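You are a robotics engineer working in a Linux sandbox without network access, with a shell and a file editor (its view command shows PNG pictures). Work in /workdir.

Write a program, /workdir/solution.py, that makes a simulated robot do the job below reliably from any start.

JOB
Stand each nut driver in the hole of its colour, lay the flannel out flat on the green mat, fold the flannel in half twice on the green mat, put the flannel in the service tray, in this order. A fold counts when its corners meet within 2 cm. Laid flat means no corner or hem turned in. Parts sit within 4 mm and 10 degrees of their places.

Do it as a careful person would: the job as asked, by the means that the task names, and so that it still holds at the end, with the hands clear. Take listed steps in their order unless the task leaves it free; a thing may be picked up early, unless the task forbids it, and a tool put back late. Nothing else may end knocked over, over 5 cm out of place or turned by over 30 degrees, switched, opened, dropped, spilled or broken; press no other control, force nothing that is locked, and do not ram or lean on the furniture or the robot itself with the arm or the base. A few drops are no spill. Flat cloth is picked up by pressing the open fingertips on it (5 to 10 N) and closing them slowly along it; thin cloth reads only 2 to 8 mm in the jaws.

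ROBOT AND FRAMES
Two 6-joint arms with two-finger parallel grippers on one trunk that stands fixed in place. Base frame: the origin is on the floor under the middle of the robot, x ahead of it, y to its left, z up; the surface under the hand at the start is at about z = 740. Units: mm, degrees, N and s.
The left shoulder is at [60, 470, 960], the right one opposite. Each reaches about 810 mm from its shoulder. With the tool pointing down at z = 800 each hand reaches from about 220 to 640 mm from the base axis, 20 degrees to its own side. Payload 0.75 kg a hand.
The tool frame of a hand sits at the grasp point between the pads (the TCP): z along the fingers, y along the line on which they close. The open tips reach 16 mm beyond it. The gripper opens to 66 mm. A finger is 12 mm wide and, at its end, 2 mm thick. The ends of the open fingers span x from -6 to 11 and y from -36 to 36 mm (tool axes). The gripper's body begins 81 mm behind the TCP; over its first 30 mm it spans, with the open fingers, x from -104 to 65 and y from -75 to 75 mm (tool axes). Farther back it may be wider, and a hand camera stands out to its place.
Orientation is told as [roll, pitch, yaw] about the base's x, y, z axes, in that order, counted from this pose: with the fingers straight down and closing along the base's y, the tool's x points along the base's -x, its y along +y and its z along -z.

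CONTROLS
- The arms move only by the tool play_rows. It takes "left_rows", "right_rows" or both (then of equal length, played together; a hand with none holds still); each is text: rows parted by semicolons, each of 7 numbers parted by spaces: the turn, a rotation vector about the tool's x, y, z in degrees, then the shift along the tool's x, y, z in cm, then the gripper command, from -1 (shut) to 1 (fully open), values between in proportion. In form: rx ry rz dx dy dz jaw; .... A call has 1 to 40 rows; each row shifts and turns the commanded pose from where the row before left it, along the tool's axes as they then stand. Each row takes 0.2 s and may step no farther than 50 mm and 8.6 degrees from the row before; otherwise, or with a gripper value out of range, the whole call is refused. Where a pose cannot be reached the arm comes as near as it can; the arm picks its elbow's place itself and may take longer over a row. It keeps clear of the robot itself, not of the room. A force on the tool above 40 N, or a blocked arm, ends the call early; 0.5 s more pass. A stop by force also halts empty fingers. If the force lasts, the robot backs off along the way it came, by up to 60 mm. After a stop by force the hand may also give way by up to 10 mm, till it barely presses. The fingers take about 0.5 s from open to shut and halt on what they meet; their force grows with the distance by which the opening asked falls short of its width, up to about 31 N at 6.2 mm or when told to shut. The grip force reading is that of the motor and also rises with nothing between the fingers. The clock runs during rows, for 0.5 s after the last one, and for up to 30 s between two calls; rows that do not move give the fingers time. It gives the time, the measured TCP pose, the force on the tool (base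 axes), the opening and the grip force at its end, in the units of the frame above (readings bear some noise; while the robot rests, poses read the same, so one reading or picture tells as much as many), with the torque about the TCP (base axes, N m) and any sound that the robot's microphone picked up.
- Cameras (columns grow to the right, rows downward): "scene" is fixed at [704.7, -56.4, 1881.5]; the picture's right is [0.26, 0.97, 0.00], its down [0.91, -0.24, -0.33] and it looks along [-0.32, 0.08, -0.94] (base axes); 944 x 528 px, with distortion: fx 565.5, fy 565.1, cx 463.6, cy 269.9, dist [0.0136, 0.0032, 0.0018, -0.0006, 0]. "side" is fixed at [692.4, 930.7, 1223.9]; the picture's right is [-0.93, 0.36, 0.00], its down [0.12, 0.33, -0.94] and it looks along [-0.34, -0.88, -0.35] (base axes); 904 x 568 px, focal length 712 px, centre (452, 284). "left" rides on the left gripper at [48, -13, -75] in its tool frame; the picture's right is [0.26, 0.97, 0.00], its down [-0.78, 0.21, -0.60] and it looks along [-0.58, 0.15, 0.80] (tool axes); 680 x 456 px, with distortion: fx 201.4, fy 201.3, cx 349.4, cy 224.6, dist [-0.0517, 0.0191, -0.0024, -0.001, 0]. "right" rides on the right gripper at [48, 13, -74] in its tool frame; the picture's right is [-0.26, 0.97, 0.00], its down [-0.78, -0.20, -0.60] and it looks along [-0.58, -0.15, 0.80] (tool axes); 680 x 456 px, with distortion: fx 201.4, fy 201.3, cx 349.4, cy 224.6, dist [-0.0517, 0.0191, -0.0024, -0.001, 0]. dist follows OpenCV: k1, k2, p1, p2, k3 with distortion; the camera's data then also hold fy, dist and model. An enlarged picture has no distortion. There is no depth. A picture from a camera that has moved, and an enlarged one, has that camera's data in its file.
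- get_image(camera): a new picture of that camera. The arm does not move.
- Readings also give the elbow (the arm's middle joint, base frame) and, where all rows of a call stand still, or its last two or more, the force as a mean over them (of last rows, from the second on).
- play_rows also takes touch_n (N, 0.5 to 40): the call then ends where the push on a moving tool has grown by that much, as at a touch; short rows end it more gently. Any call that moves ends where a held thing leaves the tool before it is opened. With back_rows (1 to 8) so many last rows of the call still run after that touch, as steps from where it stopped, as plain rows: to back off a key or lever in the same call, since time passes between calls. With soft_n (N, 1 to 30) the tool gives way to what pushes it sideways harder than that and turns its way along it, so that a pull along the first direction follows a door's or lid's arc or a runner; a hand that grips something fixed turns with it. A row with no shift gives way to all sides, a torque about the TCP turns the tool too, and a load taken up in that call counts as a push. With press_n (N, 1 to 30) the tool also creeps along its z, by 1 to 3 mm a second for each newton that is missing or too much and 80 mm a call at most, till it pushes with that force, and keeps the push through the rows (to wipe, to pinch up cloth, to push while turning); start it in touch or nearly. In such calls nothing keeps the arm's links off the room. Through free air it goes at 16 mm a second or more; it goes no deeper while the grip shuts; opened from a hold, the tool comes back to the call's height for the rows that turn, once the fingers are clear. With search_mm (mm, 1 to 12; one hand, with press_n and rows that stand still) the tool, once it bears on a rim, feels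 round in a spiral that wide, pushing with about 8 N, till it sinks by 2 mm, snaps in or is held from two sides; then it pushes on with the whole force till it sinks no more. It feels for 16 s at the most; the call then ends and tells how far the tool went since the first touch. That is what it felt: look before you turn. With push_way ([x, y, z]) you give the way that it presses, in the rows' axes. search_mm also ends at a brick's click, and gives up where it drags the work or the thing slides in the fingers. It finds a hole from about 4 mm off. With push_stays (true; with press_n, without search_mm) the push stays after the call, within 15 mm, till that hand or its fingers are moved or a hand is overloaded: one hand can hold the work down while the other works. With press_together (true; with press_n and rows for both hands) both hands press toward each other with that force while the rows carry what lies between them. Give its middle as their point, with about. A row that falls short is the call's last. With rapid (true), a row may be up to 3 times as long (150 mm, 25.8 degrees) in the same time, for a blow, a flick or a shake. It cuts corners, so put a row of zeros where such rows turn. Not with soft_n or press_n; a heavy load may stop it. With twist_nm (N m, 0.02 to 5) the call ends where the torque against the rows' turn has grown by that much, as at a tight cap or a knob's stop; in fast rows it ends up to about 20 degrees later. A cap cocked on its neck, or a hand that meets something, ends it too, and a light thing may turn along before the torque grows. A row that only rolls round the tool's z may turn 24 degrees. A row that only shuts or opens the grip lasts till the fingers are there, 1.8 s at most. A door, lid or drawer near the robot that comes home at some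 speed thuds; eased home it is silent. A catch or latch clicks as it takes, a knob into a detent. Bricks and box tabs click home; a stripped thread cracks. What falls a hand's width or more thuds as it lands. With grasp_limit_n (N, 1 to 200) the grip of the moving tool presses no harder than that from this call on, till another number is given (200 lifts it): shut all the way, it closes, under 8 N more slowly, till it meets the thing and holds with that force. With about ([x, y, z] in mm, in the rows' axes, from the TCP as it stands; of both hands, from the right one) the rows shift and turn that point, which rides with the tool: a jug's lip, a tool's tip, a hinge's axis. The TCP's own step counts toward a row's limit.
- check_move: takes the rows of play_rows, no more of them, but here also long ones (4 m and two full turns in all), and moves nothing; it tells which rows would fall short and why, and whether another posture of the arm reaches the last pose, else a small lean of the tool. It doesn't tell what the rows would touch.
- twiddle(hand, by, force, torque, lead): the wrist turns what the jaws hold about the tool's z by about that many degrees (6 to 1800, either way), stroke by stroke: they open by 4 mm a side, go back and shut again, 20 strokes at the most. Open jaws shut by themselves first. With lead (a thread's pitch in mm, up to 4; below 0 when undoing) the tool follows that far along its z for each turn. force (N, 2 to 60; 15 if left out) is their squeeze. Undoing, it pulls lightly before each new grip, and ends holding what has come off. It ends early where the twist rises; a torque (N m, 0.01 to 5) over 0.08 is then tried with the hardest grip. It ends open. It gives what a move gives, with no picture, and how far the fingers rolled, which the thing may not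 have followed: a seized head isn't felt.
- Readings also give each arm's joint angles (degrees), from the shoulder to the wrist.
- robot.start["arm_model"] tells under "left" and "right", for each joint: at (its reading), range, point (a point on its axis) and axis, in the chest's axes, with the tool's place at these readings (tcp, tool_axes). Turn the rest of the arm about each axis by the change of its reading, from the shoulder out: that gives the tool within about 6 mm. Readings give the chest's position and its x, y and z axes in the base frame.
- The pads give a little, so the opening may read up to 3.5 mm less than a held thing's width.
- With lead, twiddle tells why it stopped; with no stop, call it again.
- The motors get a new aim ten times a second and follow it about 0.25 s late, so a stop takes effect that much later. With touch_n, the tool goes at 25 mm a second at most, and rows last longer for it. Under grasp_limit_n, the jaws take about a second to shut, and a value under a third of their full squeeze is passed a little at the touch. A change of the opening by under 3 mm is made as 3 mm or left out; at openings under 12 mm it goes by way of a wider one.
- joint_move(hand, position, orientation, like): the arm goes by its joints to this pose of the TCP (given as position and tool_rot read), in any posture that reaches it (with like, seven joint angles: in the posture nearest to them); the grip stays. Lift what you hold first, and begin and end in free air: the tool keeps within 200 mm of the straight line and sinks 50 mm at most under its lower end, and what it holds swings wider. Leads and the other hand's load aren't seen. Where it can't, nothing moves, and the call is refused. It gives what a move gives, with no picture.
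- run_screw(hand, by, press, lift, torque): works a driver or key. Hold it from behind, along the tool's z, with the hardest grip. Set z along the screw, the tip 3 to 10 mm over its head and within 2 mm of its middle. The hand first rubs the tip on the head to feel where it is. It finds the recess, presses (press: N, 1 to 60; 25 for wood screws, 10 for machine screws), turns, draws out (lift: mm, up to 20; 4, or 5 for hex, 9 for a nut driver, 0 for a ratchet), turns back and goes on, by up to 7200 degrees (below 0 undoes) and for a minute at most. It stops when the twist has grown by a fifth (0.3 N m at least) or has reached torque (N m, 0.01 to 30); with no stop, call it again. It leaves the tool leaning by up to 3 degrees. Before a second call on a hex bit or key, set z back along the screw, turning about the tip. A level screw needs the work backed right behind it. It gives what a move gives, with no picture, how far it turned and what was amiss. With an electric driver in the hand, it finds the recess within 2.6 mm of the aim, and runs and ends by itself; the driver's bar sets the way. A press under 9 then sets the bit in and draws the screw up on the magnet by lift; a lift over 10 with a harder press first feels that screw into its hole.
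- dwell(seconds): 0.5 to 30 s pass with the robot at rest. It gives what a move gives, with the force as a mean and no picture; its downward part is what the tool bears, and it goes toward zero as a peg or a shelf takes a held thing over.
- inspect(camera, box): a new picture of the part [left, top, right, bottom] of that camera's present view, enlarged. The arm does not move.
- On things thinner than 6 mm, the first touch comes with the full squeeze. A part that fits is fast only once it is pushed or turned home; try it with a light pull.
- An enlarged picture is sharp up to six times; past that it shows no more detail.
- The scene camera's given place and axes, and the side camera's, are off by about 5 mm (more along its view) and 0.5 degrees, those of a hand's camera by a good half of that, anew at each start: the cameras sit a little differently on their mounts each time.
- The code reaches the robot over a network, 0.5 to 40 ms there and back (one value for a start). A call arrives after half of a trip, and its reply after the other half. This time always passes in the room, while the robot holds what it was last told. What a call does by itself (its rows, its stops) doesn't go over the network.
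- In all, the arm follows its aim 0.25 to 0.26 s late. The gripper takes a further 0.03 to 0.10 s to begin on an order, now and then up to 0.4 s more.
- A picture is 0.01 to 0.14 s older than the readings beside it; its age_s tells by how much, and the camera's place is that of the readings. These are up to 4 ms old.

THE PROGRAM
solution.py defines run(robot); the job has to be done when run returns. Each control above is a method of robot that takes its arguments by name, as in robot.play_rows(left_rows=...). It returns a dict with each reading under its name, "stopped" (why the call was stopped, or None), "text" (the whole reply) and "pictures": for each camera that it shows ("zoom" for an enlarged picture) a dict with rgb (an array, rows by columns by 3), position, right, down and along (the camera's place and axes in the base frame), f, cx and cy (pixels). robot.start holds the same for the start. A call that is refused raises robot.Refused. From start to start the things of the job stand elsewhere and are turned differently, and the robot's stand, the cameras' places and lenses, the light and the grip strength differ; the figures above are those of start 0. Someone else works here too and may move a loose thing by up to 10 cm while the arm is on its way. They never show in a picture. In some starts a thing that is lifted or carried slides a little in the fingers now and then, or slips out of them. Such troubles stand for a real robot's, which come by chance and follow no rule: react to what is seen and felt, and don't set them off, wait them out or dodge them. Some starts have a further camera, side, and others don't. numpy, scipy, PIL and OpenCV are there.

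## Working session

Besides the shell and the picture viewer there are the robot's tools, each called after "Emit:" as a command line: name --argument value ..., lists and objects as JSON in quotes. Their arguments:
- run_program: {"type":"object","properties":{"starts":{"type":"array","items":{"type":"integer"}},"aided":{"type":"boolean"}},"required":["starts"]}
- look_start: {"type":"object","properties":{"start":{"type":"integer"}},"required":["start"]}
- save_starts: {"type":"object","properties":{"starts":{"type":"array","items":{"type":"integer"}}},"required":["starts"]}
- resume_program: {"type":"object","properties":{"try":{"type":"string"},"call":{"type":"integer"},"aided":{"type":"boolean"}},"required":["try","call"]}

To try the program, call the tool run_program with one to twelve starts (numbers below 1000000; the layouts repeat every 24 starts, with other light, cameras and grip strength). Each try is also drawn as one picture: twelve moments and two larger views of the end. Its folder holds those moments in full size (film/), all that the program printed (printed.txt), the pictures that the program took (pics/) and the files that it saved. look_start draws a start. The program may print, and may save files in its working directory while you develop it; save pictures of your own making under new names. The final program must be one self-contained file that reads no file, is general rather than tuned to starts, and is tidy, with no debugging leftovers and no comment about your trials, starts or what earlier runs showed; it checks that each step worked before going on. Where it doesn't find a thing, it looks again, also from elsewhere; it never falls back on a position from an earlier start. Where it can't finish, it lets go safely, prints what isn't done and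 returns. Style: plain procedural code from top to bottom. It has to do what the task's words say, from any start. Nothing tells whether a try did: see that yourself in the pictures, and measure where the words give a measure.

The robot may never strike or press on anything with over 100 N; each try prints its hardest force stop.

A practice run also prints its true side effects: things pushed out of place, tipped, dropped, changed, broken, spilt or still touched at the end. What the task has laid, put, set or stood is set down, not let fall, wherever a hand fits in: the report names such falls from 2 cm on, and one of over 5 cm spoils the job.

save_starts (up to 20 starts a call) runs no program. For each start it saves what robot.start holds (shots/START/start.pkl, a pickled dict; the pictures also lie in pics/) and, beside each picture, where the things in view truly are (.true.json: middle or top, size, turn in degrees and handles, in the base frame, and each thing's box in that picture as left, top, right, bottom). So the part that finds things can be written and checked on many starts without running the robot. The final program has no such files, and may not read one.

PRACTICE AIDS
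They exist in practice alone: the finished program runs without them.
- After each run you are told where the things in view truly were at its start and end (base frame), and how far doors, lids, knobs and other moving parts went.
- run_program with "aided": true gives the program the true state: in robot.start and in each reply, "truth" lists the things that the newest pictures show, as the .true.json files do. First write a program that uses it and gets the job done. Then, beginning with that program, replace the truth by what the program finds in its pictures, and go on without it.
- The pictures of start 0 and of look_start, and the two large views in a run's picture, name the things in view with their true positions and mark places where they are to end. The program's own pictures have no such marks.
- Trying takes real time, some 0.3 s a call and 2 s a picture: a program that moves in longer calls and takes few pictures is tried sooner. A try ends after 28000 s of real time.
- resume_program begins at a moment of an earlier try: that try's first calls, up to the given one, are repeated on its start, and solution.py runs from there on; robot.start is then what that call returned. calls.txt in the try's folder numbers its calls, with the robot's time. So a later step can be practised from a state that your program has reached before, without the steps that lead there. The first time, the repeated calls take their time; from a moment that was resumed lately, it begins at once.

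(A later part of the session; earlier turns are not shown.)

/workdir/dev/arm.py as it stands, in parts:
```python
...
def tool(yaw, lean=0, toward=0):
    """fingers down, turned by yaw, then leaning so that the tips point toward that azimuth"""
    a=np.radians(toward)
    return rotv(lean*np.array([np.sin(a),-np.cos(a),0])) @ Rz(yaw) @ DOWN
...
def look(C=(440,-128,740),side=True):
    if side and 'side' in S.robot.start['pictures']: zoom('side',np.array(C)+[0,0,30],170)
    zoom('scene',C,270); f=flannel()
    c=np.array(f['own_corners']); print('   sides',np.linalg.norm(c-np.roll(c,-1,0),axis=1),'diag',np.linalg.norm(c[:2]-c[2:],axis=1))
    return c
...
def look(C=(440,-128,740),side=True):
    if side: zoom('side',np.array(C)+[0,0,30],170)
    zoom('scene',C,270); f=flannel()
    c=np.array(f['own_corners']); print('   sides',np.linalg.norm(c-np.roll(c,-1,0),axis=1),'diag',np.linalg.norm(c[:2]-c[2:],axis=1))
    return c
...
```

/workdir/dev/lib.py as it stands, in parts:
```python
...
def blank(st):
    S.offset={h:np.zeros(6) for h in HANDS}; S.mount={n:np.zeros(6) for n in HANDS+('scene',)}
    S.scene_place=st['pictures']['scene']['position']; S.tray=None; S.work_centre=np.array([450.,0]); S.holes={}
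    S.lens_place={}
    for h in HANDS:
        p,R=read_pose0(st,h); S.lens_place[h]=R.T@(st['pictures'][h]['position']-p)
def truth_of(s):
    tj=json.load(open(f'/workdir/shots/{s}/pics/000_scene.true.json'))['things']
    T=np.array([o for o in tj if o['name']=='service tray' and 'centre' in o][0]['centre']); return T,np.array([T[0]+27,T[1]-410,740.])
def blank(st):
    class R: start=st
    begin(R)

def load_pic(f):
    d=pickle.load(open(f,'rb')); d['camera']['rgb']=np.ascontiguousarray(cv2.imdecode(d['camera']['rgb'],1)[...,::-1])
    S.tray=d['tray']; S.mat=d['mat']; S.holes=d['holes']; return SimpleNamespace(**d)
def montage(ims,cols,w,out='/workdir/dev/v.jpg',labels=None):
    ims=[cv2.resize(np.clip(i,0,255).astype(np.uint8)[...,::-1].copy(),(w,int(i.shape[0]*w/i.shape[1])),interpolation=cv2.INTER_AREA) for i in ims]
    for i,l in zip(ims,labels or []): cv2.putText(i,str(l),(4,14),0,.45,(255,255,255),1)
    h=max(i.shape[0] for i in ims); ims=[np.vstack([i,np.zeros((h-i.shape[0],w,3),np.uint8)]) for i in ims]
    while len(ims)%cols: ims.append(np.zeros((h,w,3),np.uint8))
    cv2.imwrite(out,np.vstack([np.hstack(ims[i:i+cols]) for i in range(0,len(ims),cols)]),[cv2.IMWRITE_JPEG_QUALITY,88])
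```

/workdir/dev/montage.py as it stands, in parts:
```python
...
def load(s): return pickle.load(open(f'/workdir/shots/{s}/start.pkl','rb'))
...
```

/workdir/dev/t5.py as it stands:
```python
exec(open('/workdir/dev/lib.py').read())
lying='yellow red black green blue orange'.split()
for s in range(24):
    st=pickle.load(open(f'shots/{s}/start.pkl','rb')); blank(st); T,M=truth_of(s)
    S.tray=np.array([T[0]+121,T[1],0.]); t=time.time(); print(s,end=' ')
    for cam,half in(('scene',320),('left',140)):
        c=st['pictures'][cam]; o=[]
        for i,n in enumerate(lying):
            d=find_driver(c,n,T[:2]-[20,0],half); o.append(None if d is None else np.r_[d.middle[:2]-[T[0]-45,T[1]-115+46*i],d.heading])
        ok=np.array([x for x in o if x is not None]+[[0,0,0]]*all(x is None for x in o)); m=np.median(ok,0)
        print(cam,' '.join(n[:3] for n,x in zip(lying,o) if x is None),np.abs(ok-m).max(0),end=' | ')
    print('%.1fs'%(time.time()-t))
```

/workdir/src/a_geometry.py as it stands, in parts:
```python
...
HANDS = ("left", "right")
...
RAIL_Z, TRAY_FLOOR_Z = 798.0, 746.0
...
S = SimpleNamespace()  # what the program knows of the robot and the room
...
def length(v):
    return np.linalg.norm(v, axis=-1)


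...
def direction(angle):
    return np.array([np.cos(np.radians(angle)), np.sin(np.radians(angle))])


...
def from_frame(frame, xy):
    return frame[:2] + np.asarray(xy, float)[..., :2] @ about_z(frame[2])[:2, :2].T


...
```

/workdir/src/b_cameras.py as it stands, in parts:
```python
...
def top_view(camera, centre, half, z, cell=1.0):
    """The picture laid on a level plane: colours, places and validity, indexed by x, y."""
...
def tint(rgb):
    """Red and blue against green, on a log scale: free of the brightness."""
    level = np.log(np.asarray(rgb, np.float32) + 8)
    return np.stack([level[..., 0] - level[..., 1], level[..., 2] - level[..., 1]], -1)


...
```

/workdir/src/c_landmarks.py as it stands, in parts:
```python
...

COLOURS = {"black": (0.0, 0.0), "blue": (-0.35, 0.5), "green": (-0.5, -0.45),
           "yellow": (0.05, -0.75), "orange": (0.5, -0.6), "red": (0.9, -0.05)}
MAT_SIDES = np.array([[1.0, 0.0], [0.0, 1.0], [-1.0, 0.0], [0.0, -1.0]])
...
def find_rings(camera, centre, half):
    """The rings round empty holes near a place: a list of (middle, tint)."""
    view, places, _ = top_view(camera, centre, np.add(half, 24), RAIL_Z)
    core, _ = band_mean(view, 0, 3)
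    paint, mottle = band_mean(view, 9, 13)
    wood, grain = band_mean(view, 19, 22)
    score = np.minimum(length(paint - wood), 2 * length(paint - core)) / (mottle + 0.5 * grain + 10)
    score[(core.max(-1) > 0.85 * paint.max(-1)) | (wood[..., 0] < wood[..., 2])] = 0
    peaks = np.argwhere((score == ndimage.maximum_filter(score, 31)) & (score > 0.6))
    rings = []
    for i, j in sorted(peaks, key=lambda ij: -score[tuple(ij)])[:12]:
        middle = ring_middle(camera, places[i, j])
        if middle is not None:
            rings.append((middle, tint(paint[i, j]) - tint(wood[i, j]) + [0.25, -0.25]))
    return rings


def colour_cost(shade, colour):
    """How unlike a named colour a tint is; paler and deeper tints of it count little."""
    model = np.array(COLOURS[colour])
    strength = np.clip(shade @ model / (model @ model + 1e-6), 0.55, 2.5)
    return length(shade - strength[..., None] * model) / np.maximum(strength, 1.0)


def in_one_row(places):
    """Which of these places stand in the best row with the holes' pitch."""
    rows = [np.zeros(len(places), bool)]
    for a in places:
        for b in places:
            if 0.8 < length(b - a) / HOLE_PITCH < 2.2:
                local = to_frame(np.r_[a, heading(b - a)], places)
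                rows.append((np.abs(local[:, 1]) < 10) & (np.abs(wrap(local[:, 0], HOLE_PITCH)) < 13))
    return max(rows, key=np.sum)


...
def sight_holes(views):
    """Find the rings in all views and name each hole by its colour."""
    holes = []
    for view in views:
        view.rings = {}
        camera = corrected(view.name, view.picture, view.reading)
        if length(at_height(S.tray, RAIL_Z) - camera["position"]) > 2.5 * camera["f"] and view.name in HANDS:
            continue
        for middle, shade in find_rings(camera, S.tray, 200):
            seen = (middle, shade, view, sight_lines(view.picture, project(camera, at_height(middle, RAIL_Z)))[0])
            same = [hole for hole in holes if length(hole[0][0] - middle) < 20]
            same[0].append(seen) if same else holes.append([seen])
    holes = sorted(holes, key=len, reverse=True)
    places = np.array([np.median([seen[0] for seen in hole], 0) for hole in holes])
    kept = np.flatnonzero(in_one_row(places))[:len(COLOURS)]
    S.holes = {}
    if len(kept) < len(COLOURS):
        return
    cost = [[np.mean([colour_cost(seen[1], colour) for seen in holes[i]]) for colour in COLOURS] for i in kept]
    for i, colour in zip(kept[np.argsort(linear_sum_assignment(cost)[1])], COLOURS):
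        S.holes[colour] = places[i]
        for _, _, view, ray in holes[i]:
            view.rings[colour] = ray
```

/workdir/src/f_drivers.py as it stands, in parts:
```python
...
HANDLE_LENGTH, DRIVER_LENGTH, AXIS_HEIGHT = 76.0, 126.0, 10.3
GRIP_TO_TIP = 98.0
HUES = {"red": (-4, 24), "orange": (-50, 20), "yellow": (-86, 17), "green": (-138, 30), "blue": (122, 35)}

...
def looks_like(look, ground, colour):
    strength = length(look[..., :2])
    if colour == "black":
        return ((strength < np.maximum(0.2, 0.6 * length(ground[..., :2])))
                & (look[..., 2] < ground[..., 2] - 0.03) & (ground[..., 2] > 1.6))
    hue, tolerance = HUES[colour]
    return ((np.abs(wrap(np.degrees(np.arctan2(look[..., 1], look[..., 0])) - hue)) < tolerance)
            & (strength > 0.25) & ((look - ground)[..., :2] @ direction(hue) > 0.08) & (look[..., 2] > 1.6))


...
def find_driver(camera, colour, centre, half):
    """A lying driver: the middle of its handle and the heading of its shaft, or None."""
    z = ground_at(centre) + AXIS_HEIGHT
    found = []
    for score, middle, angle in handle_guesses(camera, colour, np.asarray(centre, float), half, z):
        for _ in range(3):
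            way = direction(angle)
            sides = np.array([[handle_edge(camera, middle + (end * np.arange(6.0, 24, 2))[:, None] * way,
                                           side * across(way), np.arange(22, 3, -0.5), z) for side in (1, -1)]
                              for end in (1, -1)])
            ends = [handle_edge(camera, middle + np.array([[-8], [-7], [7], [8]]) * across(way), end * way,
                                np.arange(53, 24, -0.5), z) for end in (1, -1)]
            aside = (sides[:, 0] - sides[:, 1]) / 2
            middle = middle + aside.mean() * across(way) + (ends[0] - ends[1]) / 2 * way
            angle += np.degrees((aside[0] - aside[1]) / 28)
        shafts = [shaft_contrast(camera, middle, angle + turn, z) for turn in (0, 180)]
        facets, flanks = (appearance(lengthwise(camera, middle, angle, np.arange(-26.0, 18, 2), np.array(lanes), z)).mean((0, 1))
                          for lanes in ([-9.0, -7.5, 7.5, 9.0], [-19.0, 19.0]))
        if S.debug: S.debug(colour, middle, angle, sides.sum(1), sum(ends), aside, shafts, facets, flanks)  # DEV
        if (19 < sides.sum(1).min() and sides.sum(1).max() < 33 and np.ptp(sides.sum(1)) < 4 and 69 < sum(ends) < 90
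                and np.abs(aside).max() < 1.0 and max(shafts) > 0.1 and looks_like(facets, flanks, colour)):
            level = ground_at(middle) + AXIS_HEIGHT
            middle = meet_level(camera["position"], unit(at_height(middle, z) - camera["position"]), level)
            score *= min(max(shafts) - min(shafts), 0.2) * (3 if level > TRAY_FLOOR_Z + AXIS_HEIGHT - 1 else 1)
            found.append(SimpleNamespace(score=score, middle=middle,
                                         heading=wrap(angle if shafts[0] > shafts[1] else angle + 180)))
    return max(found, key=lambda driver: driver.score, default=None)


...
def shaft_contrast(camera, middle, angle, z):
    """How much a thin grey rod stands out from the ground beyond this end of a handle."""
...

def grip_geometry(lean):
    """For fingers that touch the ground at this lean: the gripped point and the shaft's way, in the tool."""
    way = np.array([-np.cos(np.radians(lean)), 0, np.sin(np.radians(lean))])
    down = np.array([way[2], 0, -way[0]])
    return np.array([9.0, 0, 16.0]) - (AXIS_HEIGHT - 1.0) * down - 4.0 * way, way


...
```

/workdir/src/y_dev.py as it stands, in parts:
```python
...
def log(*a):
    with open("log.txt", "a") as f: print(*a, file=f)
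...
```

```bash
cd /workdir
python3 - <<'EOF'
import re
def sub(f,a,b):
    t=open(f).read(); assert t.count(a)==1,(f,a,t.count(a)); open(f,'w').write(t.replace(a,b))
# --- naming of holes
f='src/c_landmarks.py'
sub(f,'''COLOURS = {"black": (0.0, 0.0), "blue": (-0.35, 0.5), "green": (-0.5, -0.45),
           "yellow": (0.05, -0.75), "orange": (0.5, -0.6), "red": (0.9, -0.05)}''',
'''COLOURS = {"black": (65, 65, 65), "blue": (80, 115, 205), "green": (80, 155, 90),
           "yellow": (215, 195, 90), "orange": (230, 145, 95), "red": (195, 60, 70)}''')
sub(f,'a list of (middle, tint)."""','a list of (middle, colour against the wood\'s)."""')
sub(f,'rings.append((middle, tint(paint[i, j]) - tint(wood[i, j]) + [0.25, -0.25]))','rings.append((middle, np.log(paint[i, j] + 8) - np.log(wood[i, j] + 8)))')
t=open(f).read(); i=t.index('def colour_cost'); j=t.index('def in_one_row'); open(f,'w').write(t[:i]+t[j:])
sub(f,'''    cost = [[np.mean([colour_cost(seen[1], colour) for seen in holes[i]]) for colour in COLOURS] for i in kept]
''','''    shades = [np.average([seen[1] for seen in holes[i]], 0, [4 if seen[2].name in HANDS else 1 for seen in holes[i]])
              for i in kept]
    cost = -np.array(shades) @ (np.eye(3) - 0.25) @ np.log(list(COLOURS.values())).T
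    log("shades", np.array(shades) * 100)  # DEV
''')
# --- black handle
f='src/f_drivers.py'
sub(f,'''        return ((strength < np.maximum(0.2, 0.6 * length(ground[..., :2])))
                & (look[..., 2] < ground[..., 2] - 0.03) & (ground[..., 2] > 1.6))''',
'''        darker = ground[..., 2] - look[..., 2]
        return (strength < 0.18 + 0.8 * np.clip(darker, 0, 0.3)) & (darker > 0.03) & (ground[..., 2] > 1.6)''')
EOF
cat > dev/t7.py <<'EOF'
exec(open('/workdir/dev/lib.py').read())
np.set_printoptions(precision=2)
order='yellow red black green blue orange'.split()
def dbg(colour, middle, angle, w, l, aside, shafts, facets, flanks):
    if length(middle-ex)<15: out.append(' '.join(map(str,('   ',colour,middle.round(1),'%.1f'%angle,w,'%.1f'%l,aside,np.array(shafts),facets,flanks))))
S.debug=dbg
for s in [0,1,2,3,5,7,10,14,18,20]:
    for f in sorted(glob.glob(f'runs/010_start{s}/c002*'))+sorted(glob.glob(f'runs/010_start{s}/c00*_left.pkl'))[:1]:
        d=load_pic(f); res=[]
        for i,c in enumerate(order):
            ex=from_frame(S.tray,[-166,-115+46*i]); out=[]
            if 'scene' not in f and length(d.tool['left'][0][:2]-ex)>60: continue
            r=find_driver(d.camera,c,from_frame(S.tray,[-130,0]) if 'scene' in f else ex,190 if 'scene' in f else 50)
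            if r is None or length(r.middle[:2]-ex)>6 or abs(r.heading)>4: print(f[5:],c,r and (r.middle[:2]-ex,r.heading)); print('\n'.join(out))
EOF
python3 dev/t7.py; python3 dev/t5.py | cut -c1-150
```

```text
010_start1/c003_left.pkl red None
    red [419.1 164.3] 0.8 [21.59 23.37] 91.5 [ 0.01 -0.01] [0.19 0.  ] [ 1.13 -0.15  1.83] [ 0.26 -0.24  1.92]
010_start3/c005_left.pkl green (array([9.86, 0.09]), np.float64(-0.5417767795952955))
    green [432.1 353.6] -0.5 [21.17 23.09] 80.5 [ 0. -0.] [0.2 0. ] [-0.67 -0.59  1.8 ] [ 0.25 -0.25  1.91]
    green [409.4 349.8] 102.3 [29.41 26.35] 86.4 [0.66 0.38] [0.05 0.04] [-0.18 -0.35  1.83] [-0.13 -0.23  1.34]
010_start3/c005_left.pkl orange (array([75.91, 69.85]), np.float64(178.42203750034423))
    orange [416.  445.4] 0.7 [24.15 24.96] 95.2 [ 0.02 -0.04] [0.12 0.  ] [ 0.63 -0.86  1.95] [ 0.28 -0.27  1.91]
010_start5/c003_left.pkl red None
    red [464.7 162.5] -0.3 [21.45 22.86] 93.0 [0. 0.] [0.2 0. ] [ 1.12 -0.15  1.84] [ 0.26 -0.24  1.93]
010_start7/c005_left.pkl green None
    green [514.9 258.9] 0.7 [21.22 23.26] 90.7 [ 0.   -0.01] [0.16 0.  ] [-0.56 -0.55  1.82] [ 0.26 -0.22  1.93]
010_start10/c005_left.pkl green None
    green [419.1  56.2] 0.3 [21.44 23.23] 92.0 [-0.01 -0.  ] [0.24 0.  ] [-0.58 -0.54  1.84] [ 0.25 -0.22  1.94]
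010_start18/c005_left.pkl orange (array([54.07, 72.29]), np.float64(179.39167394554704))
    orange [435.8 243.2] 3.5 [24.65 22.05] 85.7 [-3.56  3.28] [0.23 0.  ] [ 0.45 -0.55  1.97] [ 0.28 -0.27  2.01]
010_start20/c005_left.pkl green None
    green [372.2 153.6] 0.5 [21.12 23.15] 90.5 [0.01 0.  ] [0.22 0.  ] [-0.61 -0.64  1.79] [ 0.28 -0.3   1.89]
0 scene  [0.3 0.9 0.4] | left  [4.9 0.5 0.3] | 3.4s
1 scene  [1.1 1.9 0.5] | left  [2.2 1.3 0.8] | 3.9s
2 scene  [0.6 1.1 0.3] | left  [5.3 2.4 0.6] | 3.9s
3 scene  [0.8 1.  0.2] | left ora [5.1 0.2 1.1] | 3.8s
4 scene  [0.2 1.4 1.1] | left  [10.2  0.8  0.9] | 4.0s
5 scene  [1.4 1.6 0.1] | left blu [214.5 282.  175.7] | 3.6s
6 scene  [0.3 0.4 0.2] | left  [2.2 0.7 1.1] | 3.7s
7 scene  [0.3 0.4 0.1] | left blu ora [4.  1.1 0.7] | 4.1s
8 scene  [0.7 1.6 0.6] | left ora [2.5 1.5 0.5] | 3.9s
9 scene  [0.3 1.3 1. ] | left ora [3.1 1.6 0.5] | 4.1s
10 scene  [0.3 0.4 0.4] | left yel red bla gre ora [0. 0. 0.] | 3.7s
11 scene  [0.3 1.2 0.2] | left yel red bla gre blu ora [0. 0. 0.] | 3.6s
12 scene  [0.8 0.3 0.4] | left  [210.1 278.1 174.2] | 4.0s
13 scene  [0.4 1.4 0.5] | left  [2.3 1.6 0.8] | 3.2s
14 scene  [1.1 0.9 0.4] | left  [4.3 1.5 0.5] | 3.1s
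15 scene  [0.7 0.9 0.3] | left bla blu [1.9 3.8 0.6] | 3.1s
16 scene  [0.5 0.4 0.1] | left blu ora [  5.3  23.2 115.1] | 3.1s
17 scene ora [1.2 1.3 0.4] | left blu [9.6 2.6 0.7] | 3.4s
18 scene  [0.3 0.6 0.4] | left ora [6.7 3.4 1.4] | 3.3s
19 scene  [1.3 1.1 0.4] | left  [ 37.4   8.1 133.5] | 3.5s
20 scene  [0.5 1.5 0.5] | left  [ 37.3  10.4 136.2] | 3.4s
21 scene  [2.1 1.5 0.3] | left  [1.6 0.9 0.5] | 3.5s
22 scene  [0.6 0.8 0.6] | left  [ 48.    4.4 133.4] | 3.4s
23 scene  [0.5 1.6 0.6] | left ora [3.3 0.3 0.9] | 3.5s
```

```bash
cd /workdir; cat > dev/t5.py <<'EOF'
exec(open('/workdir/dev/lib.py').read())
np.set_printoptions(precision=2)
order='yellow red black green blue orange'.split()
rows=[]
def dbg(colour, middle, angle, w, l, aside, shafts, facets, flanks):
    ok=(19 < w.min() and w.max() < 33 and np.ptp(w) < 4 and 66 < l < 92 and np.abs(aside).max() < 1.0 and max(shafts) > 0.1 and looks_like(facets, flanks, colour))
    if ok: rows.append((colour,length(middle-ex)<30,cam,s,length(facets[:2]),(facets-flanks)[:2]@direction(HUES.get(colour,(0,))[0]),flanks[2]-facets[2],w.mean(),l,max(shafts),min(shafts)))
S.debug=dbg
for s in range(24):
    st=pickle.load(open(f'shots/{s}/start.pkl','rb')); blank(st); T,M=truth_of(s); S.debug=dbg
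    S.tray=np.array([T[0]+121,T[1],0.])
    for cam,half in(('scene',320),('left',170)):
        for i,n in enumerate(order):
            ex=np.array([T[0]-45,T[1]-115+46*i]); find_driver(st['pictures'][cam],n,T[:2]-[20,0],half)
pickle.dump(rows,open('dev/rows.pkl','wb'))
for c in order:
    t=np.array([r[4:] for r in rows if r[0]==c and r[1]],float); print(c,len(t),'min',t.min(0),'max',t.max(0))
    for r in [r for r in rows if r[0]==c and not r[1]][:7]: print('    F',r[2:4],np.array(r[4:],float))
EOF
python3 dev/t5.py | cut -c1-150
```

```text
yellow 45 min [ 0.66  0.44 -0.1  21.55 77.2   0.13  0.01] max [ 1.83  1.56  0.06 27.55 87.65  0.29  0.02]
    F ('left', 5) [ 0.28  0.11 -0.09 19.21 91.88  0.25  0.03]
    F ('scene', 8) [ 0.82  0.09 -0.04 32.29 88.25  0.3   0.  ]
    F ('scene', 9) [ 0.83  0.17 -0.06 30.91 72.83  0.2   0.02]
    F ('scene', 18) [ 0.82  0.34 -0.16 32.6  89.92  0.11  0.  ]
    F ('left', 18) [ 0.54  0.37 -0.02 26.12 81.72  0.12  0.01]
red 45 min [ 0.72  0.56  0.04 21.67 76.68  0.1   0.  ] max [ 1.33  1.05  0.24 24.3  85.12  0.27  0.02]
    F ('scene', 12) [ 0.61  0.16  0.02 30.84 70.8   0.19  0.03]
    F ('scene', 16) [ 0.45  0.12  0.01 31.62 70.19  0.2   0.03]
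    F ('left', 18) [ 0.73  0.54  0.13 23.47 79.67  0.13  0.01]
black 43 min [ 0.01 -0.08  0.25 20.76 75.99  0.1   0.01] max [ 0.41  0.09  0.53 23.26 84.43  0.29  0.02]
    F ('scene', 0) [ 0.23  0.05  0.38 30.89 90.56  0.25  0.03]
    F ('scene', 0) [ 0.08  0.04  0.41 19.66 70.2   0.13  0.01]
    F ('left', 1) [ 0.22 -0.04  0.21 32.2  87.44  0.11  0.09]
    F ('left', 6) [ 0.06  0.14  0.13 21.29 88.4   0.24  0.03]
    F ('scene', 8) [ 0.1  -0.    0.45 22.42 67.85  0.11  0.09]
    F ('scene', 8) [ 0.17  0.12  0.45 21.76 86.92  0.19  0.08]
    F ('scene', 9) [ 0.18  0.04  0.24 24.34 80.89  0.15  0.11]
green 45 min [ 0.37  0.22 -0.   21.69 68.27  0.1   0.01] max [ 0.93  0.96  0.27 31.02 85.34  0.3   0.03]
    F ('left', 5) [ 0.45  0.41 -0.24 27.85 67.12  0.28  0.  ]
    F ('left', 5) [ 0.28  0.13  0.06 23.46 71.62  0.11  0.02]
    F ('scene', 6) [ 0.48  0.16  0.06 31.06 75.09  0.2   0.  ]
    F ('left', 8) [ 0.5   0.1   0.04 30.14 91.69  0.17  0.09]
    F ('scene', 9) [ 0.37  0.19  0.05 26.14 74.85  0.33  0.04]
    F ('left', 18) [ 0.71  0.73  0.11 23.35 81.59  0.12  0.01]
    F ('left', 22) [ 0.81  0.76  0.14 22.43 83.03  0.12  0.02]
blue 38 min [ 0.43  0.73 -0.02 22.16 74.71  0.15  0.  ] max [ 0.79  0.9   0.2  24.73 83.72  0.34  0.03]
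    F ('scene', 0) [ 0.49  0.36  0.05 28.47 91.92  0.11  0.  ]
    F ('scene', 1) [ 0.26  0.23  0.05 25.8  91.62  0.12  0.  ]
    F ('scene', 2) [ 0.42  0.3   0.06 30.58 89.53  0.12  0.03]
    F ('scene', 8) [ 0.39  0.12  0.04 24.16 83.11  0.11  0.  ]
    F ('scene', 10) [ 0.29  0.37  0.08 30.65 83.4   0.14  0.08]
    F ('left', 10) [ 0.65  0.92 -0.17 31.6  85.78  0.33  0.  ]
    F ('scene', 13) [ 0.48  0.19 -0.06 26.47 80.93  0.13  0.03]
orange 35 min [ 0.67  0.37 -0.11 22.23 73.06  0.13  0.  ] max [ 1.15  0.88  0.12 27.52 85.05  0.4   0.19]
    F ('left', 0) [ 0.39  0.29 -0.15 27.25 69.8   0.15  0.01]
    F ('left', 3) [ 0.46  0.16 -0.14 31.29 72.65  0.11  0.01]
    F ('left', 3) [ 0.46  0.33 -0.07 26.11 82.83  0.27  0.06]
    F ('scene', 4) [ 0.5   0.19  0.07 20.82 90.14  0.16  0.08]
    F ('scene', 5) [ 0.28  0.16  0.12 20.8  69.17  0.14  0.12]
    F ('left', 5) [ 0.52  0.13 -0.07 30.17 81.35  0.14  0.01]
    F ('left', 8) [ 0.37  0.28 -0.15 27.84 74.89  0.3   0.02]
```

```bash
cd /workdir; python3 - <<'EOF'
def sub(f,a,b):
    t=open(f).read(); assert t.count(a)==1,(f,a,t.count(a)); open(f,'w').write(t.replace(a,b))
f='src/f_drivers.py'
sub(f,'''HUES = {"red": (-4, 24), "orange": (-50, 20), "yellow": (-86, 17), "green": (-138, 30), "blue": (122, 35)}''',
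'''# The hue of each handle, its tolerance and the least strength of the colour.
HUES = {"red": (-4, 24, 0.5), "orange": (-50, 20, 0.56), "yellow": (-86, 17, 0.5),
        "green": (-138, 30, 0.28), "blue": (122, 35, 0.28)}''')
sub(f,'(darker > 0.03)','(darker > 0.08)')
sub(f,'hue, tolerance = HUES[colour]','hue, tolerance, least = HUES[colour]')
sub(f,'(strength > 0.25) & ((look - ground)[..., :2] @ direction(hue) > 0.08)','(strength > least) & ((look - ground)[..., :2] @ direction(hue) > 0.18)')
sub(f,'''        shafts = [shaft_contrast(camera, middle, angle + turn, z) for turn in (0, 180)]
''','''        # Seen at a slant, the thickness of a handle adds to each of its ends.
        offset, height = (middle - camera["position"][:2]) @ way, camera["position"][2] - z
        excess = 6.0 * np.abs(offset + np.array([40, -40])) / height
        middle, ends = middle - (excess[0] - excess[1]) / 2 * way, ends - excess
        shafts = [shaft_contrast(camera, middle, angle + turn, z) for turn in (0, 180)]
''')
sub(f,'''sides.sum(1).max() < 33 and np.ptp(sides.sum(1)) < 4 and 69 < sum(ends) < 90''','''sides.sum(1).max() < 30 and np.ptp(sides.sum(1)) < 4 and 68 < sum(ends) < 84''')
t=open(f).read(); i=t.index('def grip_geometry'); open(f,'w').write(t[:i]+'''def find_socket(camera, hole):
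    """From the dark crescent of a hole: its middle, and where the socket's end is seen on the rail."""
    cell = 0.2
    view, places, _ = top_view(camera, hole, 22, RAIL_Z, cell)
    level, radius = np.log(view.mean(-1) + 6), length(places - hole)
    ring, darkest = np.median(level[(radius > 9) & (radius < 14)]), np.percentile(level[radius < 9], 1)
    if ring - darkest < 0.4:
        return None
    dark = np.clip(0.5 + 4 * (0.5 - (level - darkest) / (ring - darkest)), 0, 1).astype(np.float32)
    grid = np.stack(np.mgrid[-70:71, -70:71], -1) * cell
    rim = length(grid) - HOLE_RADIUS
    kernel = np.where(rim < 0, 1.0, -1.5) * (np.abs(rim) < 1.0)
    middle = places.reshape(-1, 2)[(cv2.filter2D(dark, -1, kernel) * (radius < 6)).argmax()]
    covered = ((1 - 2 * dark) * (length(places - middle) < HOLE_RADIUS - 0.3)).astype(np.float32)
    slant = (middle - camera["position"][:2]) / (camera["position"][2] - RAIL_Z)
    up_shaft = grid @ slant / (slant @ slant)
    best = (0.0, None)
    for size in np.arange(3.6, 5.7, 0.25):
        shape = ((length(grid - up_shaft.clip(0, 14)[..., None] * slant) < size)
                 | (length(grid - up_shaft.clip(0)[..., None] * slant) < 3.3))
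        score = cv2.filter2D(covered, -1, shape.astype(np.float32), borderType=cv2.BORDER_CONSTANT) * cell ** 2
        if score.max() > best[0]:
            best = (score.max(), places.reshape(-1, 2)[score.argmax()])
            S.size = size  # DEV
    return (middle, best[1]) if best[0] > 4 else None


'''+t[i:])
sub(f,'GRIP_TO_TIP = 98.0','GRIP_TO_TIP, HOLE_RADIUS, HOLE_DEPTH = 98.0, 6.5, 48.0')
EOF
cat > dev/t14.py <<'EOF'
exec(open('/workdir/dev/lib.py').read())
ims=[];lab=[]
for s in [0,3,5,7,18,20]:
    fs=sorted(glob.glob(f'runs/010_start{s}/c0*_leftz.pkl')+glob.glob(f'runs/010_start{s}/c0*_rightz.pkl'))
    for f in fs[1::2][:4]:
        d=load_pic(f); h=d.held; hole=d.holes[h['colour']]; t=time.time(); r=find_socket(d.camera,hole); t=time.time()-t
        v,pl,_=top_view(d.camera,hole,16,RAIL_Z,0.15); v=v.copy()
        if r:
            for c,rad in zip(r,(6.5,S.size)):
                for a in np.arange(0,360,12):
                    i,j=((c+rad*direction(a)-pl[0,0])/0.15).round().astype(int); v[max(i,0):i+2,max(j,0):j+2]=(255,0,255)
        ims.append(v); lab.append('%d %s %s'%(s,r and r[0]-hole,r and '%.1f'%S.size))
print(t); montage(ims,8,214,labels=lab)
EOF
python3 dev/t14.py; python3 dev/t7.py
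```

```text
0.0442049503326416
010_start3/c005_left.pkl green (array([7.63, 0.11]), np.float64(-0.5417767795952955))
    green [429.8 353.6] -0.5 [21.17 23.09] 69.8 [ 0. -0.] [0.2 0. ] [-0.67 -0.58  1.8 ] [ 0.25 -0.24  1.91]
010_start3/c005_left.pkl orange None
    orange [413.7 445.4] 0.7 [24.15 24.96] 86.4 [ 0.02 -0.04] [0.13 0.  ] [ 0.63 -0.87  1.95] [ 0.28 -0.27  1.91]
010_start5/c003_left.pkl red None
    red [462.8 162.5] -0.3 [21.45 22.86] 84.9 [0. 0.] [0.19 0.  ] [ 1.12 -0.15  1.84] [ 0.26 -0.23  1.93]
010_start18/c005_left.pkl orange None
    orange [427.6 239.5] 142.5 [29.93 34.57] 76.6 [0.7 0.9] [0.03 0.14] [ 0.46 -0.57  1.96] [ 0.32 -0.35  1.98]
```

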